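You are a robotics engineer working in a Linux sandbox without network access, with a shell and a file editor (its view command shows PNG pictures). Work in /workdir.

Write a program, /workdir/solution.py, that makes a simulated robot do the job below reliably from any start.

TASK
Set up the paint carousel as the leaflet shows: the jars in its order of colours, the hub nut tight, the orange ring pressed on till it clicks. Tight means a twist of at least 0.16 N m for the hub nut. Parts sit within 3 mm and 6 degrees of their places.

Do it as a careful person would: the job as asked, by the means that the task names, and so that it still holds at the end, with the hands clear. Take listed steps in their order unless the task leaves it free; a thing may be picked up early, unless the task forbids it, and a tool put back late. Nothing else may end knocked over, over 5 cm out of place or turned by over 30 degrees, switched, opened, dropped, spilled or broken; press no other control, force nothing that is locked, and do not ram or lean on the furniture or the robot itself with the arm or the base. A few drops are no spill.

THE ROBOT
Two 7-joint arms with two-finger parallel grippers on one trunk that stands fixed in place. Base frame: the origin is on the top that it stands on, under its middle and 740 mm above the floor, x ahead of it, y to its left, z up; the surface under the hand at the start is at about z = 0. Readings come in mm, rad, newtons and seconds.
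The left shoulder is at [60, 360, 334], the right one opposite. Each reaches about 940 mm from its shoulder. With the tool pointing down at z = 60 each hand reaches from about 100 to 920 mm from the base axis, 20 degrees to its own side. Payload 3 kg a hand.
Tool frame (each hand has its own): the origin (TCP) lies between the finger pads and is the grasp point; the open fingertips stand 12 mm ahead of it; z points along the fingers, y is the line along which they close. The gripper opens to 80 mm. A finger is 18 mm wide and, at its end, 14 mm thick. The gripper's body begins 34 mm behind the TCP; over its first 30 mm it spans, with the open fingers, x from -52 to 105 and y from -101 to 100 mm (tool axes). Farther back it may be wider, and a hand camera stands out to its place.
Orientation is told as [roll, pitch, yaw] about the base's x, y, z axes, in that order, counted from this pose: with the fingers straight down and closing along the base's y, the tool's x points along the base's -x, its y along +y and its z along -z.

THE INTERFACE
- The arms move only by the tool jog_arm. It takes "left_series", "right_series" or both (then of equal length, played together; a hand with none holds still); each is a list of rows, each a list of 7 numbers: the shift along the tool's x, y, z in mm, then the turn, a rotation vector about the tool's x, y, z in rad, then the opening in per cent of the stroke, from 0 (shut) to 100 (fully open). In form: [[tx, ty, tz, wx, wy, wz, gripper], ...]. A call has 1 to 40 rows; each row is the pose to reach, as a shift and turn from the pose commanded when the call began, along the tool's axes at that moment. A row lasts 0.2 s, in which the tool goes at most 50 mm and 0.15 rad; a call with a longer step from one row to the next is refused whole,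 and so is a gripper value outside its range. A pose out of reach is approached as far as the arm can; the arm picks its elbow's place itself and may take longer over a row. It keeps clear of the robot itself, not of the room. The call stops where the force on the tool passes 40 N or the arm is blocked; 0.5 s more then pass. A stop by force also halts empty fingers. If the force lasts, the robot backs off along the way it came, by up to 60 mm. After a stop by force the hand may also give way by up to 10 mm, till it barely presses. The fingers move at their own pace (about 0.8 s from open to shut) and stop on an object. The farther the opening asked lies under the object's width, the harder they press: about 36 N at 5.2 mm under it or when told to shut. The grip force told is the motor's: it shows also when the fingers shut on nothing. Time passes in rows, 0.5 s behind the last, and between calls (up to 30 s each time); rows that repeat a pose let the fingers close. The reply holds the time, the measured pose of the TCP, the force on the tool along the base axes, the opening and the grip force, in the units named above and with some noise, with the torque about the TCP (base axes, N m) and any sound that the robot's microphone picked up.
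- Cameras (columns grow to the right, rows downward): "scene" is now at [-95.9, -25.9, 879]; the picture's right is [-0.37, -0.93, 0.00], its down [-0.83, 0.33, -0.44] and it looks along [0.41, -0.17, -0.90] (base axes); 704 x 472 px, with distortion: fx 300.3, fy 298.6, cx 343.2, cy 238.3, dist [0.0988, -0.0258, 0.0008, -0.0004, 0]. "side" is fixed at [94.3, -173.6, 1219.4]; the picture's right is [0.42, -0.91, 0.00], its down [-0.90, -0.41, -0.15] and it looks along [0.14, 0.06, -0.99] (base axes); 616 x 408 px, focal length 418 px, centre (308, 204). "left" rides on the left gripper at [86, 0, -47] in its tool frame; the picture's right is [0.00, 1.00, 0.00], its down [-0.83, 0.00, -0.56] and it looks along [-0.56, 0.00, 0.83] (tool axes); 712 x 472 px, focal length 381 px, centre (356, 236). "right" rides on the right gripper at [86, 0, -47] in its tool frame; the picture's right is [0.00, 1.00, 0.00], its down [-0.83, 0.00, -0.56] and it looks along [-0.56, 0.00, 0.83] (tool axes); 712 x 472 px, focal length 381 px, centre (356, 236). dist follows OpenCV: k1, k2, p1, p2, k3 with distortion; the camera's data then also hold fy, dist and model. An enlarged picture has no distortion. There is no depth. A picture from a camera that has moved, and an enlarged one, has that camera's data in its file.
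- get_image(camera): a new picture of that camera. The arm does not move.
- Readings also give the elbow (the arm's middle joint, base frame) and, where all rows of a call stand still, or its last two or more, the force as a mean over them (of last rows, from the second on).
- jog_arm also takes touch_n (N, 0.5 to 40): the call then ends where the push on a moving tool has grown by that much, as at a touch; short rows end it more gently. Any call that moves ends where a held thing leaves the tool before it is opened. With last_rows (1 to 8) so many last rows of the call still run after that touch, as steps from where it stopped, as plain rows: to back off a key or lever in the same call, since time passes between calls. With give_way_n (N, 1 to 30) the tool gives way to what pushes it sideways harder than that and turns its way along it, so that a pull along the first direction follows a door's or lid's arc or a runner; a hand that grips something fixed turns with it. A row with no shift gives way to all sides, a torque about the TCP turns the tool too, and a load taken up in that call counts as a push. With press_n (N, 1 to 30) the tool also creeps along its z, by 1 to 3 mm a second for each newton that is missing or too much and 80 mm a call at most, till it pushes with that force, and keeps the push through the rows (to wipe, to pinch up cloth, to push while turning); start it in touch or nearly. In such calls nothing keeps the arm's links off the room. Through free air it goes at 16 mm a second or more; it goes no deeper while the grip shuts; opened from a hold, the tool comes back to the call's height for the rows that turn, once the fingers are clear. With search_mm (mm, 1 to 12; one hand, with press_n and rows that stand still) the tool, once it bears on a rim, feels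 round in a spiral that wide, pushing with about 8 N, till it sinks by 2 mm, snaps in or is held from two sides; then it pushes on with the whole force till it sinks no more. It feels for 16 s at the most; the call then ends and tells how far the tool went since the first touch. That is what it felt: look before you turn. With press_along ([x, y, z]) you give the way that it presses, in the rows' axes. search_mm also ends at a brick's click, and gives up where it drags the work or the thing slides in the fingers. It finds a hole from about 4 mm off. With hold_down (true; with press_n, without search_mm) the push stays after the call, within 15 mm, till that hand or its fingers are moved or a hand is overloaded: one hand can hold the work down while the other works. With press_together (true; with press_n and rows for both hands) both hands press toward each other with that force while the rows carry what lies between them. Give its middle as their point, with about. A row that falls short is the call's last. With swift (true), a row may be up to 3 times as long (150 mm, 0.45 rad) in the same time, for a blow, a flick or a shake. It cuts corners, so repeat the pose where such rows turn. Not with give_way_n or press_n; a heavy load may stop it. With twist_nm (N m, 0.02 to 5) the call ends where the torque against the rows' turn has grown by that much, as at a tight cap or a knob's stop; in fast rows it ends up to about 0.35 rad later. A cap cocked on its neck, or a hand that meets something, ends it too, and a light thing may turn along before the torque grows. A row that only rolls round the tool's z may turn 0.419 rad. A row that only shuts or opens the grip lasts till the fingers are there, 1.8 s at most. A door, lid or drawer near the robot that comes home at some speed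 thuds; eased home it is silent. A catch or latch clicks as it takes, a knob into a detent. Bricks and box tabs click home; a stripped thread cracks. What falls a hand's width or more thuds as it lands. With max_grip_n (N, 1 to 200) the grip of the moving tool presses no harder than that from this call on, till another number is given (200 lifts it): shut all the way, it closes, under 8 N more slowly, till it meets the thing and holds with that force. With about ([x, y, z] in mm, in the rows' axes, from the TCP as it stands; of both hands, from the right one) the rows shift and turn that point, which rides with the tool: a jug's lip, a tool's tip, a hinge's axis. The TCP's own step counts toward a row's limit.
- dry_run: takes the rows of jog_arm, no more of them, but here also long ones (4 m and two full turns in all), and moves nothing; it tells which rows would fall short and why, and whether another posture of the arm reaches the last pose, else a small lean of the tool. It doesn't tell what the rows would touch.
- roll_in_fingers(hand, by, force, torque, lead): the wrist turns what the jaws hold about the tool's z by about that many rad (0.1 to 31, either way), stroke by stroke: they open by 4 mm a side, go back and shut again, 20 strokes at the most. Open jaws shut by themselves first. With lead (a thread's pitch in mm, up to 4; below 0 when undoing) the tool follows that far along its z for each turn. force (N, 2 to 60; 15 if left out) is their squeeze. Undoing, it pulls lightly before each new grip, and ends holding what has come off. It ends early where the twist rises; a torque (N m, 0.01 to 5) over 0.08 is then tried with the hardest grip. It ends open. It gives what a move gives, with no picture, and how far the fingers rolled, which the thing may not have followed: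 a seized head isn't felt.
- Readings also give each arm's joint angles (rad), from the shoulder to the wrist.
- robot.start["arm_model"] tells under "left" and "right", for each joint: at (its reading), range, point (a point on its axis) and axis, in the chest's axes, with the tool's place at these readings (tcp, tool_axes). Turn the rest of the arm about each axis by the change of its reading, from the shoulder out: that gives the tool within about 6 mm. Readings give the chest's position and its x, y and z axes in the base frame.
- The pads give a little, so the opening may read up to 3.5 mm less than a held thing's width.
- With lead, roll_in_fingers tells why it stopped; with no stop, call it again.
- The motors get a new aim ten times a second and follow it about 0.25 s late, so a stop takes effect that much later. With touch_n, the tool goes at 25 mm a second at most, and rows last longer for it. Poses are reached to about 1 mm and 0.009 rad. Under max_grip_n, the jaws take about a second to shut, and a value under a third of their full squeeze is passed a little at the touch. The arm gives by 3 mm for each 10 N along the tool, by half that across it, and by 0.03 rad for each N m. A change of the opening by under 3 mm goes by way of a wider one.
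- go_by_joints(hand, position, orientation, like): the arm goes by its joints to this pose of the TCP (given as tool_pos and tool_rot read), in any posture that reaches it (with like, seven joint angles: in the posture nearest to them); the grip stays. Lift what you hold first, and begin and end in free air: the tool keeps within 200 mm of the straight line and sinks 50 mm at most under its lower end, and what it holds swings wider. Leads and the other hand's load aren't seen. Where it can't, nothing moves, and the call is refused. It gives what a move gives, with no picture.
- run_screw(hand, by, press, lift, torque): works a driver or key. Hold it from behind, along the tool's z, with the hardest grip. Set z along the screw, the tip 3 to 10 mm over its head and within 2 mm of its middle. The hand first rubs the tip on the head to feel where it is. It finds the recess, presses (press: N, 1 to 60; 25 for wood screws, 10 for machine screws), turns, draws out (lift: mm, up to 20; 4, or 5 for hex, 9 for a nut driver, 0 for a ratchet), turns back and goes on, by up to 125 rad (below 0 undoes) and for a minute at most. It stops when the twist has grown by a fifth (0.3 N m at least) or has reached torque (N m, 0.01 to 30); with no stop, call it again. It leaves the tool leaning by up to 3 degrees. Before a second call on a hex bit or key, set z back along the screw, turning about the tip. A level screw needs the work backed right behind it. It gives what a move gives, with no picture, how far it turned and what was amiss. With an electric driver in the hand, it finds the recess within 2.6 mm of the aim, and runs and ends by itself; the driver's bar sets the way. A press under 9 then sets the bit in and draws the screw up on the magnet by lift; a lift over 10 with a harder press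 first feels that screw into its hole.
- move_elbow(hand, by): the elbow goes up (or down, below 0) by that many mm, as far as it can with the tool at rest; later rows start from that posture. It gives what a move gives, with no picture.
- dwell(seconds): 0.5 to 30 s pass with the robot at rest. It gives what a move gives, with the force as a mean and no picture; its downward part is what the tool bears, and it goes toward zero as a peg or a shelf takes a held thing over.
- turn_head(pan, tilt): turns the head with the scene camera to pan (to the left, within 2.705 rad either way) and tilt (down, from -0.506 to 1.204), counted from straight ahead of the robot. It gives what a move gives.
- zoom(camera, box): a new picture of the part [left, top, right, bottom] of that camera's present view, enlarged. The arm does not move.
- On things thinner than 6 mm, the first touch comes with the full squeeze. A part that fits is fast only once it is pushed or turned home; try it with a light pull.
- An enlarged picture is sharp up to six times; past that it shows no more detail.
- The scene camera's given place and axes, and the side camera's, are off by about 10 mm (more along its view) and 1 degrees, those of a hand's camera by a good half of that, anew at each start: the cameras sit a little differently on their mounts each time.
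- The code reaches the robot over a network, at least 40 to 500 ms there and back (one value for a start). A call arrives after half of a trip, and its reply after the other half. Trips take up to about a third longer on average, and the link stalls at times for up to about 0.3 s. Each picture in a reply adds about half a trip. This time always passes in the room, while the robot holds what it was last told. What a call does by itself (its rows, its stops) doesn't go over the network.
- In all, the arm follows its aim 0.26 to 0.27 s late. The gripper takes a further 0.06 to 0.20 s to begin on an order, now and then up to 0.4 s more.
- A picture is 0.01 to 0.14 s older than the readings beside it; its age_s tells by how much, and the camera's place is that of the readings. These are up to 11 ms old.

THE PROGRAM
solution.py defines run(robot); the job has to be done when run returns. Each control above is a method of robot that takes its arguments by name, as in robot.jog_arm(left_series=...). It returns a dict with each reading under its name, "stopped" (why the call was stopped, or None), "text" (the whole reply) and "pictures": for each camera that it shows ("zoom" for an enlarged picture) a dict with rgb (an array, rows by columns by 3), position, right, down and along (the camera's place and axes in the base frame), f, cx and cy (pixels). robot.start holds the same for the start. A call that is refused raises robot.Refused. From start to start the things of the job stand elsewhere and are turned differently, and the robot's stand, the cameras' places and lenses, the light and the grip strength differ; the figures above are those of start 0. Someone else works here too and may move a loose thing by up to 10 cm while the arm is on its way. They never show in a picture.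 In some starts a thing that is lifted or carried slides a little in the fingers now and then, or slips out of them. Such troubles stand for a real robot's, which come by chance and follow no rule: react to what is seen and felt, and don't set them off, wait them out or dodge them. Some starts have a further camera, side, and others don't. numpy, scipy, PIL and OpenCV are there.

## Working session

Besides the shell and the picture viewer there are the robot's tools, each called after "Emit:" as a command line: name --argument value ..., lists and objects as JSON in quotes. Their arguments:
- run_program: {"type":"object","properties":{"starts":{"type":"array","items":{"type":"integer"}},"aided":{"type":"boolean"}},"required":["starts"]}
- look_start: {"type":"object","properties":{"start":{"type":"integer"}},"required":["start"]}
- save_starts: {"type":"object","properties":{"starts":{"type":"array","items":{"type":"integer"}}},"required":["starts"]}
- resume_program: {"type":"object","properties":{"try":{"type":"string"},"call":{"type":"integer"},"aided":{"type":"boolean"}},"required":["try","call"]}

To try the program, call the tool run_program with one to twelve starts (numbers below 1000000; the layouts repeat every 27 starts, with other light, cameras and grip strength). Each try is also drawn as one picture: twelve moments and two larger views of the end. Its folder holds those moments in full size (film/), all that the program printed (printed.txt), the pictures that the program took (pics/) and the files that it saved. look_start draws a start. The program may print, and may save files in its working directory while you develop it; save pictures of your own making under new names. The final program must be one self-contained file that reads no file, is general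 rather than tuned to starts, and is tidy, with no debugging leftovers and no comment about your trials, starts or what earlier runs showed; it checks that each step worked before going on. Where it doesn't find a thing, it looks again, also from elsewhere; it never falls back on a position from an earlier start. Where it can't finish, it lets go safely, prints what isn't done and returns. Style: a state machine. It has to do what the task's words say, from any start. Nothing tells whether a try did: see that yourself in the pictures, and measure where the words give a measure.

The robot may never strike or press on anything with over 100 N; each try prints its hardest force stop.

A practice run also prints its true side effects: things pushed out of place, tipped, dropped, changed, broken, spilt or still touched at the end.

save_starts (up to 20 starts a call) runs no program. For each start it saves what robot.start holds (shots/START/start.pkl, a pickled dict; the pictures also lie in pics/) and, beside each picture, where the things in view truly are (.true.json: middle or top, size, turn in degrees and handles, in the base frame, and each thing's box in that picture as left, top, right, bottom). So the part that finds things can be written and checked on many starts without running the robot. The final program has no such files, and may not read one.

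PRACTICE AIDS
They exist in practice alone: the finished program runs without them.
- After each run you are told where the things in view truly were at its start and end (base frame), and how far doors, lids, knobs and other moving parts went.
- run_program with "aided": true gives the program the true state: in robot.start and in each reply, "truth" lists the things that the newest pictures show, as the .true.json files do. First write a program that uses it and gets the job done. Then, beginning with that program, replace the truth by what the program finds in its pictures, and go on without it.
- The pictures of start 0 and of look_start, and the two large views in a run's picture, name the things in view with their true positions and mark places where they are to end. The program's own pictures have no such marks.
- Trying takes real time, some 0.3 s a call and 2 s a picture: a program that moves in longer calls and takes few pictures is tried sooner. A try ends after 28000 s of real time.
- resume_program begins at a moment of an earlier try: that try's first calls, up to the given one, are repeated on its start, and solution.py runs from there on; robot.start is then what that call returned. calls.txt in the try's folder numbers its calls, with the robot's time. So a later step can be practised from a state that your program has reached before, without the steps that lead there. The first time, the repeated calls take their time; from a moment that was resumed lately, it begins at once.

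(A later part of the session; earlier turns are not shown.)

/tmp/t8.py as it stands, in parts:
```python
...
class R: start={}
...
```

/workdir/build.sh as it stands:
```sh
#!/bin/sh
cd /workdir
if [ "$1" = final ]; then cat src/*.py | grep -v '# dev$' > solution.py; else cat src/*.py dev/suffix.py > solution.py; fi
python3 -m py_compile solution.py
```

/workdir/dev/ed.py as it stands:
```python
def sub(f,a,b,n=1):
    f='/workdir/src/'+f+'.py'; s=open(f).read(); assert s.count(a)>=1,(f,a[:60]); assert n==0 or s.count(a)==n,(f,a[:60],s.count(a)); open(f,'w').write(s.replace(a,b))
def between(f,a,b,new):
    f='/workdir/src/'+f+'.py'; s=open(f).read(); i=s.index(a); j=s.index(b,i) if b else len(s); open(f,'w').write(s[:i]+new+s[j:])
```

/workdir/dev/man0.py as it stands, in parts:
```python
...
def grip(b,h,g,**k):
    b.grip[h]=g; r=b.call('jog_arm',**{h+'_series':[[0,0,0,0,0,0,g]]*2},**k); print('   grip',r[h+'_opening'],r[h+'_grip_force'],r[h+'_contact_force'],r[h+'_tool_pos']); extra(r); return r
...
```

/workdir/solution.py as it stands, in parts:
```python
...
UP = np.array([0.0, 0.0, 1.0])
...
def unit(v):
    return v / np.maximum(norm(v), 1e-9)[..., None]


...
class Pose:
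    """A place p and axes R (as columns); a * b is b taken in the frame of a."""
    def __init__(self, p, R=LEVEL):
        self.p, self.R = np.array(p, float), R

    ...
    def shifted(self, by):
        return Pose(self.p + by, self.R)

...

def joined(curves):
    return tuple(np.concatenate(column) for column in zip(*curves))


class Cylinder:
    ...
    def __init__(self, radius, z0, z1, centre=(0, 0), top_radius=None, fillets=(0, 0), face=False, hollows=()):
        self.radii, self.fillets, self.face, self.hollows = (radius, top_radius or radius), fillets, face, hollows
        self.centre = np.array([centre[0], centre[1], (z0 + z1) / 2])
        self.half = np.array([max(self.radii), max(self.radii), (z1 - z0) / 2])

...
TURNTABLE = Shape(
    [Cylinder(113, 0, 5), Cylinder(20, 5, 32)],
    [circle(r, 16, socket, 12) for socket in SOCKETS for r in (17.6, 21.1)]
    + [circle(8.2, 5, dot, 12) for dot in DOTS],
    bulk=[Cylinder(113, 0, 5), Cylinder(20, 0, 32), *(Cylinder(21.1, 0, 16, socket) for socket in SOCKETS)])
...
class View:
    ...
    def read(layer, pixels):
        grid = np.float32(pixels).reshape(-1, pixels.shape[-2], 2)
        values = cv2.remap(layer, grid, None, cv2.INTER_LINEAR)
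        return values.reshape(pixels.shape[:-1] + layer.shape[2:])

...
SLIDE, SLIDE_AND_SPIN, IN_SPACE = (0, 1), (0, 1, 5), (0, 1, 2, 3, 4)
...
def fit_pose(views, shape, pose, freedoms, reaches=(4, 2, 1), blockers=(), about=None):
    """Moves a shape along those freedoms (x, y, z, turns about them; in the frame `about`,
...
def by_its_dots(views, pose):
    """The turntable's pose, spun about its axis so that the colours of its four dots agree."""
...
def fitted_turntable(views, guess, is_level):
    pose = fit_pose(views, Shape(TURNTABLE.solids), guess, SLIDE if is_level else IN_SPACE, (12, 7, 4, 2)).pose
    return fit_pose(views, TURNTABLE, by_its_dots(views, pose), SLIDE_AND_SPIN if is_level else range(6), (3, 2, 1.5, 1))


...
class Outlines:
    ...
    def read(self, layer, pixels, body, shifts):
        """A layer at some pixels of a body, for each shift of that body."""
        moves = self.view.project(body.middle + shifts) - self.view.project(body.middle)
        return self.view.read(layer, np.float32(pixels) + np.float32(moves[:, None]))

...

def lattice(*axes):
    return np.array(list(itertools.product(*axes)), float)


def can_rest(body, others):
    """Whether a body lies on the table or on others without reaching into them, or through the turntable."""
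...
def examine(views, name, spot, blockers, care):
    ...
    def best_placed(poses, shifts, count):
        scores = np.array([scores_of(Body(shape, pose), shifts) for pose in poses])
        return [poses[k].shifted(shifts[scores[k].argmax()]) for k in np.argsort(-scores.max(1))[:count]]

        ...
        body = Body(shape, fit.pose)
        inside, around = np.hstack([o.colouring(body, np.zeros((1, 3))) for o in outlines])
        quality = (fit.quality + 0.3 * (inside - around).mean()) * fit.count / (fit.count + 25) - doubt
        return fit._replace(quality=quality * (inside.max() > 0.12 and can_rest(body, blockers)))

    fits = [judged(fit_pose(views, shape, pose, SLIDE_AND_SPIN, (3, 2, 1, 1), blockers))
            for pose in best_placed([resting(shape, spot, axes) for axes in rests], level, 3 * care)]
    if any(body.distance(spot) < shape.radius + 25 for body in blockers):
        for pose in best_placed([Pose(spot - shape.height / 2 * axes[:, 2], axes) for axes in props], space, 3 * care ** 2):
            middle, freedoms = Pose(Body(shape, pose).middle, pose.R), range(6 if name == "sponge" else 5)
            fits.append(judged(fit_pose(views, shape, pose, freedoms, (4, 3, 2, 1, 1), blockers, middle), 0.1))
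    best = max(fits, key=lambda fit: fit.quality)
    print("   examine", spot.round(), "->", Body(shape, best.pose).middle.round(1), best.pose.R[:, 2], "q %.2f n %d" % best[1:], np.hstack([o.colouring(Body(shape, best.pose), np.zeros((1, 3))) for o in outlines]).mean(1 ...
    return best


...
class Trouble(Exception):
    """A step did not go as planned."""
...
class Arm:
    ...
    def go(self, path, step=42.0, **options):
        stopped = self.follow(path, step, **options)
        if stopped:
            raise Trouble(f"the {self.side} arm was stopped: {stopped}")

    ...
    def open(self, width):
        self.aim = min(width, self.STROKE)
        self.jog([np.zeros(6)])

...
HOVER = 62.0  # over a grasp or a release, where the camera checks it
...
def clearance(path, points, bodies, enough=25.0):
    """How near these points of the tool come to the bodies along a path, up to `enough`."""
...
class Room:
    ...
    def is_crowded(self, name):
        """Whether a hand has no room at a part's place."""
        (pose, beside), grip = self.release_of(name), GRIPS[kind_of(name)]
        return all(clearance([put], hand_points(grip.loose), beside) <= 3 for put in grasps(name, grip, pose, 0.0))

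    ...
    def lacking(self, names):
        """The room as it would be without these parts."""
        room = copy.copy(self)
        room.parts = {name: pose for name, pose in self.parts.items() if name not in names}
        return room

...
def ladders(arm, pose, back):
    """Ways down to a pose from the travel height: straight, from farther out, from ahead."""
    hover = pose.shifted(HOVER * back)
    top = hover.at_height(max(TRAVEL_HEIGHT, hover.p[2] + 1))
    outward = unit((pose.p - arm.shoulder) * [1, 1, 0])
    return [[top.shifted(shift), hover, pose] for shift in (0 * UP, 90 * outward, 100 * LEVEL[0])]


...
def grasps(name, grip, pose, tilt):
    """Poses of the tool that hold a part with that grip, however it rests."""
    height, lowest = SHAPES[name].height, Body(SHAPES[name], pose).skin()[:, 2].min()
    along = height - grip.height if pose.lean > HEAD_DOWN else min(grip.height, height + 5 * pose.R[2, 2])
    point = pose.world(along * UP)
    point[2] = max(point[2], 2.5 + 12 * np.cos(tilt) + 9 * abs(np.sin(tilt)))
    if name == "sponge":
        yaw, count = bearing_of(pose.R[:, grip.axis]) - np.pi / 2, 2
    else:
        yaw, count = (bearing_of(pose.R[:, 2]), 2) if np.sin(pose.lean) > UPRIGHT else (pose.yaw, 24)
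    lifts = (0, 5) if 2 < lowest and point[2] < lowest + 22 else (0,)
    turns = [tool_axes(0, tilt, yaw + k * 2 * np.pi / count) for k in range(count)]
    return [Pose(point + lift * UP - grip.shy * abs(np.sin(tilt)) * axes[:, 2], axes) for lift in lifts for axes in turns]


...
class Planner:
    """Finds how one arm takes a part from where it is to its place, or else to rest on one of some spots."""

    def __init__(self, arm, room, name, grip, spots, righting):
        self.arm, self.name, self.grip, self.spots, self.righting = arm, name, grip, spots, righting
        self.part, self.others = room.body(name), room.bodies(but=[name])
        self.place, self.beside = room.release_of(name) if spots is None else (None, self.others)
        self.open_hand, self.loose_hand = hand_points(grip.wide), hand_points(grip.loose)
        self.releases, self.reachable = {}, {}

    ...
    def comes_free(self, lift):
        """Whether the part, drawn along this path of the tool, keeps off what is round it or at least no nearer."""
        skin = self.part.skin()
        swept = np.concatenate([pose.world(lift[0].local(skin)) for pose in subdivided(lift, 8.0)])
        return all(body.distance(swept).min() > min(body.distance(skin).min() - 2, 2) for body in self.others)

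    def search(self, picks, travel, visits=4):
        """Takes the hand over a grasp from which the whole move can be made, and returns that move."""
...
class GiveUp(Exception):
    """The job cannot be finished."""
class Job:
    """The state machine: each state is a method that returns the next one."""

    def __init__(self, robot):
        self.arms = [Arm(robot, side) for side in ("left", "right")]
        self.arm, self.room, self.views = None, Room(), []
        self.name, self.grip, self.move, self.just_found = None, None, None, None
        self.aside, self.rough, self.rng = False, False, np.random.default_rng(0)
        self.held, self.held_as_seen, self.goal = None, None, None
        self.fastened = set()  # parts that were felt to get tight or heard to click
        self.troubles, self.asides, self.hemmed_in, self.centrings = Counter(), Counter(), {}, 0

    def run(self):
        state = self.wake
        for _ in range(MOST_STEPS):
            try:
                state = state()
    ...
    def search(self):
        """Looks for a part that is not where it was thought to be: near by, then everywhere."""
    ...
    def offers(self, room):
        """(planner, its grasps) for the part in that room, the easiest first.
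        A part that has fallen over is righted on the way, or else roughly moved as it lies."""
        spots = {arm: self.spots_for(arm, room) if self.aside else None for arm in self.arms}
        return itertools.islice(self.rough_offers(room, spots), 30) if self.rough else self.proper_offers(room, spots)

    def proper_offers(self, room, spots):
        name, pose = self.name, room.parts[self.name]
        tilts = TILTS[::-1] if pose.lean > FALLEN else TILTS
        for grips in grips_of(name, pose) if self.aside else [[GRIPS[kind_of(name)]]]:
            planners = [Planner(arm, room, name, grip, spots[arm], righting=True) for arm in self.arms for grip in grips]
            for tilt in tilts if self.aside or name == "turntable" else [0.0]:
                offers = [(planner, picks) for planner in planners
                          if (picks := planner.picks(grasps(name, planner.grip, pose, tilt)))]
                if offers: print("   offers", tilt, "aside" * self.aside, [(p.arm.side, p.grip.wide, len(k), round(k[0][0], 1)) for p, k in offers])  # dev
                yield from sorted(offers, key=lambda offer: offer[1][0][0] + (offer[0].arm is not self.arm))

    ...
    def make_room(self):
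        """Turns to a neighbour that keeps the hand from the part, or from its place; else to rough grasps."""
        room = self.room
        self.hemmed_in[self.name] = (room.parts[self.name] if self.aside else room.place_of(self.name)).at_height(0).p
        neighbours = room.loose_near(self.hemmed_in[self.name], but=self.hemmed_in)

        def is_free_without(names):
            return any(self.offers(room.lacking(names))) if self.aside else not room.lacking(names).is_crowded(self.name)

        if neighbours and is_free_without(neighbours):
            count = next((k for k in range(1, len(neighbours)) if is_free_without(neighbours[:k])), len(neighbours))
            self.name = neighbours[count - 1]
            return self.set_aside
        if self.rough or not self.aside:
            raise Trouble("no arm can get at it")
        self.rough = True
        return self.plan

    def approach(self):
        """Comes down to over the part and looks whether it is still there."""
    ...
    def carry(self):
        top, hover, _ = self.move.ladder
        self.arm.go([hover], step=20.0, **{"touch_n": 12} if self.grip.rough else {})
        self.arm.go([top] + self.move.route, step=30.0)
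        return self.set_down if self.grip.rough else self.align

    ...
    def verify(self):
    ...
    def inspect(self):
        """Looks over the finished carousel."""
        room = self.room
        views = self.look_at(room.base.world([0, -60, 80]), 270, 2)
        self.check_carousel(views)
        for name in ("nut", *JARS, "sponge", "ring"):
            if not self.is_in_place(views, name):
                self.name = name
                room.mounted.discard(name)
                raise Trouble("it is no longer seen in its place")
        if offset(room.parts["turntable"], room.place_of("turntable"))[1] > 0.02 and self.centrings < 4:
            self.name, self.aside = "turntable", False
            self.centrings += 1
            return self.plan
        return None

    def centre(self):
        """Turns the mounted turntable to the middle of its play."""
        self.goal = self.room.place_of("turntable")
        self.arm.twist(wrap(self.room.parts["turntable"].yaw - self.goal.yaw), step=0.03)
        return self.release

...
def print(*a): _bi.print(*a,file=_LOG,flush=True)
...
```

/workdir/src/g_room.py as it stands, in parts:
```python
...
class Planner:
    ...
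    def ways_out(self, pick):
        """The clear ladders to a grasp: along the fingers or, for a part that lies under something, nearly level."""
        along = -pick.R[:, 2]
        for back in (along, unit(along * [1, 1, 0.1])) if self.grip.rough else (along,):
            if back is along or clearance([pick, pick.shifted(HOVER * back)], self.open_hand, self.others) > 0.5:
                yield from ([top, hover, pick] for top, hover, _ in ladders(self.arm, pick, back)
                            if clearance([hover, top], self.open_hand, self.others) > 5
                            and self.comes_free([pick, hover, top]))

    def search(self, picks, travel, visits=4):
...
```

```bash
cd /workdir && cat > /tmp/e6.py <<'E'
exec(open('dev/ed.py').read())
sub('g_room','''        along = -pick.R[:, 2]
        for back in (along, unit(along * [1, 1, 0.1])) if self.grip.rough else (along,):
            if back is along or clearance([pick, pick.shifted(HOVER * back)], self.open_hand, self.others) > 0.5:
                yield from ([top, hover, pick] for top, hover, _ in ladders(self.arm, pick, back)
                            if clearance([hover, top], self.open_hand, self.others) > 5
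                            and self.comes_free([pick, hover, top]))
''','''        backs, level = [-pick.R[:, 2]], unit(pick.R[:, 2] * [-1, -1, -0.1])
        path, bodies = [pick, pick.shifted(HOVER * level)], [self.part, *self.others]
        if self.grip.rough and clearance(path, self.open_hand, bodies) > 0.5:
            backs.append(level)
        for back in backs:
            for top, hover, _ in ladders(self.arm, pick, back):
                if clearance([hover, top], self.open_hand, self.others) > 5 and self.comes_free([pick, hover, top]):
                    yield [top, hover, pick]
''')
sub('e_find','''    return fit_pose(views, TURNTABLE, by_its_dots(views, pose), SLIDE_AND_SPIN if is_level else range(6), (3, 2, 1.5, 1))''',
'''    freedoms = SLIDE_AND_SPIN if is_level else range(6)
    return fit_pose(views, TURNTABLE, by_its_dots(views, pose), freedoms, (3, 2, 1.5, 1))''')
sub('e_find','''        for pose in best_placed([Pose(spot - shape.height / 2 * axes[:, 2], axes) for axes in props], space, 3 * care ** 2):''',
'''        propped = [Pose(spot - shape.height / 2 * axes[:, 2], axes) for axes in props]
        for pose in best_placed(propped, space, 3 * care ** 2):''')
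sub('g_room','''    return [Pose(point + lift * UP - grip.shy * abs(np.sin(tilt)) * axes[:, 2], axes) for lift in lifts for axes in turns]''',
'''    return [Pose(point + lift * UP - grip.shy * abs(np.sin(tilt)) * axes[:, 2], axes)
            for lift in lifts for axes in turns]''')
sub('h_job','''            planners = [Planner(arm, room, name, grip, spots[arm], righting=True) for arm in self.arms for grip in grips]''',
'''            planners = [Planner(arm, room, name, grip, spots[arm]) for arm in self.arms for grip in grips]''')
sub('g_room',"def __init__(self, arm, room, name, grip, spots, righting):","def __init__(self, arm, room, name, grip, spots, righting=True):")
sub('h_job','''            return any(self.offers(room.lacking(names))) if self.aside else not room.lacking(names).is_crowded(self.name)''',
'''            cleared = room.lacking(names)
            return any(self.offers(cleared)) if self.aside else not cleared.is_crowded(self.name)''')
sub('e_find','''def lattice(*axes):
    return np.array(list(itertools.product(*axes)), float)


''','')
sub('b_geom','''def joined(curves):''','''def lattice(*axes):
    return np.array(list(itertools.product(*axes)), float)


def joined(curves):''')
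sub('h_job','''    """The state machine: each state is a method that returns the next one."""
''','''    """The state machine: each state is a method that returns the next one.

    wake - survey - calibrate - locate, and then for each part:
    choose - plan - approach - grasp - carry - align - seat | thread, tighten | snap_on - release - verify.
    A part that is in the way, out of one arm's reach or on its side goes by set_aside and set_down first.
    Any trouble leads to recover, and on to put_back or search. Last come inspect and centre.
    """
''')
sub('h_job','''            self.name, self.aside = "turntable", False''','''            self.name, self.aside, self.rough = "turntable", False, False''')
E
python3 /tmp/e6.py; ./build.sh final; awk 'length>120 {print FNR": "length}' solution.py; grep -n "print(" solution.py; python3 -m pyflakes solution.py 2>/dev/null; python3 - <<'E'
import ast,re
s=open('/workdir/solution.py').read(); t=ast.parse(s)
names=[n.name for n in ast.walk(t) if isinstance(n,(ast.FunctionDef,ast.ClassDef))]+[x.id for n in t.body if isinstance(n,ast.Assign) for tg in n.targets for x in ast.walk(tg) if isinstance(x,ast.Name)]
print([n for n in names if len(re.findall(r'\b'+n+r'\b',s))<2], len(s.split('\n')))
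E
sed -n '/^class Job/,/# -- moving about/p' solution.py; timeout 200 python3 /tmp/t8.py 27 30 | cut -c1-150 & timeout 200 python3 dev/fallen.py 1 12 26 31; wait
```

```text
1659:                print(f"{self.name or 'setting out'}: {trouble}")
1663:                print(f"{self.name}: {reason}")
2249:        print("Not done: " + ", ".join(waiting) if waiting else "All parts are in their places.")
['__mul__'] 2254
class Job:
    """The state machine: each state is a method that returns the next one.

    wake - survey - calibrate - locate, and then for each part:
    choose - plan - approach - grasp - carry - align - seat | thread, tighten | snap_on - release - verify.
    A part that is in the way, out of one arm's reach or on its side goes by set_aside and set_down first.
    Any trouble leads to recover, and on to put_back or search. Last come inspect and centre.
    """

    def __init__(self, robot):
        self.arms = [Arm(robot, side) for side in ("left", "right")]
        self.arm, self.room, self.views = None, Room(), []
        self.name, self.grip, self.move, self.just_found = None, None, None, None
        self.aside, self.rough, self.rng = False, False, np.random.default_rng(0)
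        self.held, self.held_as_seen, self.goal = None, None, None
        self.fastened = set()  # parts that were felt to get tight or heard to click
        self.hemmed_in, self.centrings = {}, 0
        self.troubles, self.asides, self.dead_ends = Counter(), Counter(), Counter()

    def run(self):
        state = self.wake
        for _ in range(MOST_STEPS):
            try:
                state = state()
            except Trouble as trouble:
                print(f"{self.name or 'setting out'}: {trouble}")
                self.troubles[self.name] += 1
                state = self.recover if self.troubles[self.name] <= PATIENCE else None
            except GiveUp as reason:
                print(f"{self.name}: {reason}")
                state = None
            if not state:
                break
        self.finish()

    # -- moving about and looking
12 grey at 22,43 r48 z80 L1.54 rel100 w [480.  40.] 11s gre r r-0.1 t-0.01 o56 c15
26 scrubber at -87,-148 r172 z13 L1.88 rel33 w [520. 200.] 3s scr l r-0.2 t0.25 o26 c19
31 orange at 10,47 r48 z80 L1.54 rel-153 w [ 400. -320.] 11s ora r r0.1 t0.01 o56 c13
failed 0 of 3
27 14s bearing l t0.0 c10 | red l t0.3 c15 ->500,140 | purple l t0.0 c4 ->400,160 | brown l t0.0 c4 ->280,20 | white l t0.0 c6 ->500,340 | sponge r t0
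30 19s bearing l t0.0 c12 | nut l t0.0 c5 ->280,100 | red l t0.0 c4 ->360,100 | yellow l t0.0 c5 ->500,20 | pink l t0.6 c12 ->460,280 | brown l t0.0 c
```

```bash
cd /workdir && cat > /tmp/e7.py <<'E'
exec(open('dev/ed.py').read())
sub('h_job','''        if self.rough or not self.aside:
            self.dead_ends[self.name] += 1
            raise (Trouble if self.dead_ends[self.name] < 4 else GiveUp)("no arm can get at it")
        self.rough = True
        return self.plan
''','''        if self.aside and not self.rough:
            self.rough = True
            return self.plan
        self.dead_ends[self.name] += 1
        if self.dead_ends[self.name] > 3:
            raise GiveUp("no arm can get at it")
        raise Trouble("no grasp is found")
''')
sub('h_job','''        self.arm.go([hover], step=20.0, **{"touch_n": 12} if self.grip.rough else {})''','''        caution = {"touch_n": 12} if self.grip.rough else {}
        self.arm.go([hover], step=20.0, **caution)''')
sub('h_job','''            except Trouble as trouble:''','''            except (Trouble, ValueError, cv2.error) as trouble:  # the last two: a picture that shows too little''')
sub('h_job','''        self.name, self.grip, self.move, self.just_found = None, None, None, None
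        self.aside, self.rough, self.rng = False, False, np.random.default_rng(0)
        self.held, self.held_as_seen, self.goal = None, None, None
        self.fastened = set()  # parts that were felt to get tight or heard to click
        self.hemmed_in, self.centrings = {}, 0
        self.troubles, self.asides, self.dead_ends = Counter(), Counter(), Counter()
''','''        self.name, self.grip, self.move, self.goal = None, None, None, None  # the part at hand and its plan
        self.aside, self.rough = False, False  # whether it goes to a free spot, and by a rough grasp
        self.held, self.held_as_seen = None, None  # its pose in the tool's frame
        self.just_found = None  # the part that was looked at closely since the last grasp
        self.hemmed_in = {}  # the parts that room is being made for, and where
        self.fastened = set()  # the parts that were felt to get tight or heard to click
        self.troubles, self.asides, self.dead_ends, self.centrings = Counter(), Counter(), Counter(), 0
        self.rng = np.random.default_rng(0)
''')
E
python3 /tmp/e7.py; ./build.sh final; awk 'length>120 {print FNR": "length}' solution.py; cp solution.py dev/final_040.py
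```

```text
(no output)
```

Emit:
run_program --starts '[14,15,16,17]' --aided false

```text
start 14: the program ran to its end; ended at 1369 s after 881 calls; force stops 0; side effects: none; picture: runs/040_start14/film.png
truly, at the start (base frame, mm): thrust bearing middle [132.0, -221.0, 6.0], turned -65.0 degrees; turntable middle [353.0, -546.0, 16.0], turned 141.0 degrees; red paint jar middle [496.0, 142.0, 21.0], turned -174.0 degrees; orange paint jar middle [251.0, 152.0, 21.0], turned -27.0 degrees; yellow paint jar middle [209.0, -30.0, 21.0], turned 178.0 degrees; green paint jar middle [556.0, 358.0, 21.0], turned 70.0 degrees; teal paint jar middle [232.0, 334.0, 21.0], turned 139.0 degrees; blue paint jar middle [428.0, 32.0, 21.0], turned -62.0 degrees; purple paint jar middle [572.0, 179.0, 21.0], turned -114.0 degrees; pink paint jar middle [363.0, 263.0, 21.0], turned 165.0 degrees; brown paint jar middle [344.0, 176.0, 21.0], turned -115.0 degrees; black paint jar middle [410.0, 174.0, 21.0], turned 97.0 degrees; grey paint jar middle [292.0, 261.0, 21.0], turned -133.0 degrees; white paint jar middle [488.0, 373.0, 21.0], turned -98.0 degrees; rinse cup middle [517.0, 9.0, 28.0], turned 160.0 degrees; brush scrubber middle [363.0, 76.0, 24.0], turned 104.0 degrees
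truly, at the end (base frame, mm): thrust bearing middle [371.0, -110.0, 51.0], turned 23.0 degrees; turntable middle [370.0, -110.0, 73.0], turned -91.0 degrees; red paint jar middle [283.0, -109.0, 83.0], turned -174.0 degrees; orange paint jar middle [294.0, -152.0, 83.0], turned -58.0 degrees; yellow paint jar middle [325.0, -186.0, 83.0], turned -168.0 degrees; green paint jar middle [369.0, -197.0, 83.0], turned -81.0 degrees; teal paint jar middle [413.0, -186.0, 83.0], turned 19.0 degrees; blue paint jar middle [446.0, -155.0, 83.0], turned 118.0 degrees; purple paint jar middle [457.0, -111.0, 83.0], turned 170.0 degrees; pink paint jar middle [447.0, -67.0, 83.0], turned 134.0 degrees; brown paint jar middle [415.0, -34.0, 83.0], turned -130.0 degrees; black paint jar middle [371.0, -21.0, 83.0], turned 142.0 degrees; grey paint jar middle [328.0, -33.0, 83.0], turned 136.0 degrees; white paint jar middle [294.0, -64.0, 83.0], turned -161.0 degrees; rinse cup middle [335.0, -285.0, 33.0], turned 54.0 degrees; brush scrubber middle [334.0, -286.0, 33.0], turned 72.0 degrees
bearing: the left arm fell short of its aim
bearing: the left arm fell short of its aim
bearing: the left arm fell short of its aim
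bearing: the left arm was stopped: stopped in row 5 (left hand): the held thing left the tool; the commanded pose is now the measured one
ring: the left arm was stopped: stopped in row 14 (left hand): the held thing left the tool; the commanded pose is now the measured one
white: the left arm was stopped: stopped in row 10 (left hand): the held thing left the tool; the commanded pose is now the measured one
All parts are in their places.

start 15: the program ran to its end; ended at 1174 s after 823 calls; force stops 0; side effects: none; picture: runs/040_start15/film.png
truly, at the start (base frame, mm): thrust bearing middle [326.0, -15.0, 6.0], turned -179.0 degrees; turntable middle [285.0, -553.0, 16.0], turned -51.0 degrees; red paint jar middle [231.0, -89.0, 21.0], turned 57.0 degrees; orange paint jar middle [282.0, 212.0, 21.0], turned 168.0 degrees; yellow paint jar middle [513.0, -143.0, 21.0], turned 128.0 degrees; green paint jar middle [323.0, 62.0, 21.0], turned -141.0 degrees; teal paint jar middle [352.0, 163.0, 21.0], turned -123.0 degrees; blue paint jar middle [77.0, -89.0, 21.0], turned 82.0 degrees; purple paint jar middle [522.0, 30.0, 21.0], turned 49.0 degrees; pink paint jar middle [254.0, 38.0, 21.0], turned -59.0 degrees; brown paint jar middle [477.0, 310.0, 21.0], turned 121.0 degrees; black paint jar middle [107.0, 26.0, 21.0], turned -27.0 degrees; grey paint jar middle [233.0, 149.0, 21.0], turned 79.0 degrees; white paint jar middle [166.0, 250.0, 21.0], turned 7.0 degrees; rinse cup middle [433.0, 55.0, 28.0], turned 97.0 degrees; brush scrubber middle [514.0, -66.0, 24.0], turned -33.0 degrees
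truly, at the end (base frame, mm): thrust bearing middle [370.0, -160.0, 51.0], turned 166.0 degrees; turntable middle [370.0, -160.0, 73.0], turned -90.0 degrees; red paint jar middle [282.0, -160.0, 83.0], turned 57.0 degrees; orange paint jar middle [295.0, -204.0, 83.0], turned -176.0 degrees; yellow paint jar middle [326.0, -237.0, 83.0], turned 98.0 degrees; green paint jar middle [370.0, -249.0, 83.0], turned 158.0 degrees; teal paint jar middle [415.0, -237.0, 83.0], turned 147.0 degrees; blue paint jar middle [447.0, -205.0, 83.0], turned 156.0 degrees; purple paint jar middle [459.0, -160.0, 83.0], turned 5.0 degrees; pink paint jar middle [446.0, -116.0, 83.0], turned -45.0 degrees; brown paint jar middle [414.0, -85.0, 83.0], turned 120.0 degrees; black paint jar middle [371.0, -72.0, 83.0], turned 94.0 degrees; grey paint jar middle [326.0, -85.0, 83.0], turned -11.0 degrees; white paint jar middle [294.0, -116.0, 83.0], turned -52.0 degrees; rinse cup middle [336.0, -335.0, 33.0], turned -54.0 degrees; brush scrubber middle [337.0, -337.0, 33.0], turned -138.0 degrees
sponge: it met something on its way down to the table
turntable: it is no longer where it was
brown: the left arm was stopped: stopped in row 5 (left hand): the held thing left the tool; the commanded pose is now the measured one
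sponge: the right arm was stopped: stopped in row 8 (right hand): the held thing left the tool; the commanded pose is now the measured one
All parts are in their places.

start 16: the program ran to its end; ended at 1368 s after 784 calls; force stops 0; side effects: none; picture: runs/040_start16/film.png
truly, at the start (base frame, mm): thrust bearing middle [95.0, -101.0, 6.0], turned -97.0 degrees; turntable middle [327.0, -390.0, 16.0], turned -25.0 degrees; red paint jar middle [558.0, 430.0, 21.0], turned 24.0 degrees; orange paint jar middle [236.0, 329.0, 21.0], turned 7.0 degrees; yellow paint jar middle [219.0, 27.0, 21.0], turned 70.0 degrees; green paint jar middle [341.0, 281.0, 21.0], turned -110.0 degrees; teal paint jar middle [284.0, 453.0, 21.0], turned 127.0 degrees; blue paint jar middle [570.0, 117.0, 21.0], turned 10.0 degrees; purple paint jar middle [414.0, 172.0, 21.0], turned 179.0 degrees; pink paint jar middle [265.0, 181.0, 21.0], turned 2.0 degrees; brown paint jar middle [601.0, 306.0, 21.0], turned -77.0 degrees; black paint jar middle [541.0, 199.0, 21.0], turned 17.0 degrees; grey paint jar middle [385.0, 106.0, 21.0], turned 35.0 degrees; white paint jar middle [496.0, 287.0, 21.0], turned -150.0 degrees; rinse cup middle [516.0, 9.0, 28.0], turned 54.0 degrees; brush scrubber middle [232.0, 110.0, 24.0], turned 171.0 degrees
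truly, at the end (base frame, mm): thrust bearing middle [370.0, -10.0, 51.0], turned -82.0 degrees; turntable middle [369.0, -10.0, 73.0], turned -90.0 degrees; red paint jar middle [282.0, -10.0, 83.0], turned -64.0 degrees; orange paint jar middle [292.0, -54.0, 83.0], turned -23.0 degrees; yellow paint jar middle [325.0, -87.0, 83.0], turned -170.0 degrees; green paint jar middle [369.0, -99.0, 83.0], turned -96.0 degrees; teal paint jar middle [413.0, -86.0, 83.0], turned -22.0 degrees; blue paint jar middle [445.0, -54.0, 83.0], turned -64.0 degrees; purple paint jar middle [457.0, -11.0, 83.0], turned 150.0 degrees; pink paint jar middle [445.0, 33.0, 83.0], turned 32.0 degrees; brown paint jar middle [413.0, 65.0, 83.0], turned -106.0 degrees; black paint jar middle [371.0, 78.0, 83.0], turned 45.0 degrees; grey paint jar middle [325.0, 66.0, 83.0], turned 35.0 degrees; white paint jar middle [294.0, 33.0, 83.0], turned 150.0 degrees; rinse cup middle [335.0, -185.0, 33.0], turned -68.0 degrees; brush scrubber middle [336.0, -185.0, 33.0], turned -100.0 degrees
cup: the left arm was stopped: stopped in row 5 (left hand): the held thing left the tool; the commanded pose is now the measured one
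red: the left arm was stopped: stopped in row 5 (left hand): the held thing left the tool; the commanded pose is now the measured one
All parts are in their places.

start 17: the program ran to its end; ended at 1030 s after 817 calls; force stops 0; side effects: none; picture: runs/040_start17/film.png
truly, at the start (base frame, mm): thrust bearing middle [261.0, -350.0, 6.0], turned -31.0 degrees; turntable middle [464.0, -559.0, 16.0], turned 151.0 degrees; red paint jar middle [445.0, 384.0, 21.0], turned -5.0 degrees; orange paint jar middle [113.0, -78.0, 21.0], turned -60.0 degrees; yellow paint jar middle [522.0, -215.0, 21.0], turned 149.0 degrees; green paint jar middle [547.0, 98.0, 21.0], turned -167.0 degrees; teal paint jar middle [587.0, 158.0, 21.0], turned 167.0 degrees; blue paint jar middle [228.0, -217.0, 21.0], turned 71.0 degrees; purple paint jar middle [248.0, 37.0, 21.0], turned -12.0 degrees; pink paint jar middle [153.0, -250.0, 21.0], turned -74.0 degrees; brown paint jar middle [576.0, 347.0, 21.0], turned -171.0 degrees; black paint jar middle [386.0, 85.0, 21.0], turned -120.0 degrees; grey paint jar middle [526.0, -148.0, 21.0], turned 45.0 degrees; white paint jar middle [311.0, 56.0, 21.0], turned 126.0 degrees; rinse cup middle [471.0, 7.0, 28.0], turned -31.0 degrees; brush scrubber middle [327.0, 203.0, 24.0], turned -27.0 degrees
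truly, at the end (base frame, mm): thrust bearing middle [370.0, -110.0, 51.0], turned -16.0 degrees; turntable middle [370.0, -110.0, 73.0], turned -90.0 degrees; red paint jar middle [282.0, -111.0, 83.0], turned -79.0 degrees; orange paint jar middle [293.0, -155.0, 83.0], turned -136.0 degrees; yellow paint jar middle [326.0, -187.0, 83.0], turned 150.0 degrees; green paint jar middle [370.0, -199.0, 83.0], turned 163.0 degrees; teal paint jar middle [414.0, -186.0, 83.0], turned 33.0 degrees; blue paint jar middle [446.0, -154.0, 83.0], turned -78.0 degrees; purple paint jar middle [457.0, -110.0, 83.0], turned -102.0 degrees; pink paint jar middle [446.0, -65.0, 83.0], turned -14.0 degrees; brown paint jar middle [413.0, -34.0, 83.0], turned -170.0 degrees; black paint jar middle [369.0, -22.0, 83.0], turned 150.0 degrees; grey paint jar middle [326.0, -35.0, 83.0], turned -90.0 degrees; white paint jar middle [293.0, -66.0, 83.0], turned 82.0 degrees; rinse cup middle [335.0, -286.0, 33.0], turned -166.0 degrees; brush scrubber middle [335.0, -285.0, 33.0], turned -58.0 degrees
All parts are in their places.
```

```bash
cd /workdir; cmp solution.py dev/final_040.py && echo same; ls runs | tail -8; ls runs/040_start14 runs/040_start14/pics | tail -30; wc solution.py
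```

```text
same
038_start120
038_start89
039_start139
039_start146
040_start14
040_start15
040_start16
040_start17
855_left.json
855_left.png
865_left.json
865_left.png
870_left.json
870_left.png
873_left.json
873_left.png
881_left.json
881_left.png
891_left.json
891_left.png
896_left.json
896_left.png
899_left.json
899_left.png
905_left.json
905_left.png
915_left.json
915_left.png
920_left.json
920_left.png
924_left.json
924_left.png
931_left.json
931_left.png
937_left.json
937_left.png
940_left.json
940_left.png
  2258  13448 110037 solution.py
```

```bash
cd /workdir; ls runs/040_start14 runs/040_start14/film; for s in 14 15 16 17; do echo == $s; cat runs/040_start$s/printed.txt; done
```

```text
runs/040_start14:
calls.txt
film
film.png
pics
printed.txt
solution.py

runs/040_start14/film:
00_0s.png
01_40s.png
02_95s.png
03_144s.png
04_216s.png
05_338s.png
06_466s.png
07_711s.png
08_833s.png
09_977s.png
10_1202s.png
11_1369s.png
== 14
bearing: the left arm fell short of its aim
bearing: the left arm fell short of its aim
bearing: the left arm fell short of its aim
bearing: the left arm was stopped: stopped in row 5 (left hand): the held thing left the tool; the commanded pose is now the measured one
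ring: the left arm was stopped: stopped in row 14 (left hand): the held thing left the tool; the commanded pose is now the measured one
white: the left arm was stopped: stopped in row 10 (left hand): the held thing left the tool; the commanded pose is now the measured one
All parts are in their places.
== 15
sponge: it met something on its way down to the table
turntable: it is no longer where it was
brown: the left arm was stopped: stopped in row 5 (left hand): the held thing left the tool; the commanded pose is now the measured one
sponge: the right arm was stopped: stopped in row 8 (right hand): the held thing left the tool; the commanded pose is now the measured one
All parts are in their places.
== 16
cup: the left arm was stopped: stopped in row 5 (left hand): the held thing left the tool; the commanded pose is now the measured one
red: the left arm was stopped: stopped in row 5 (left hand): the held thing left the tool; the commanded pose is now the measured one
All parts are in their places.
== 17
All parts are in their places.
```

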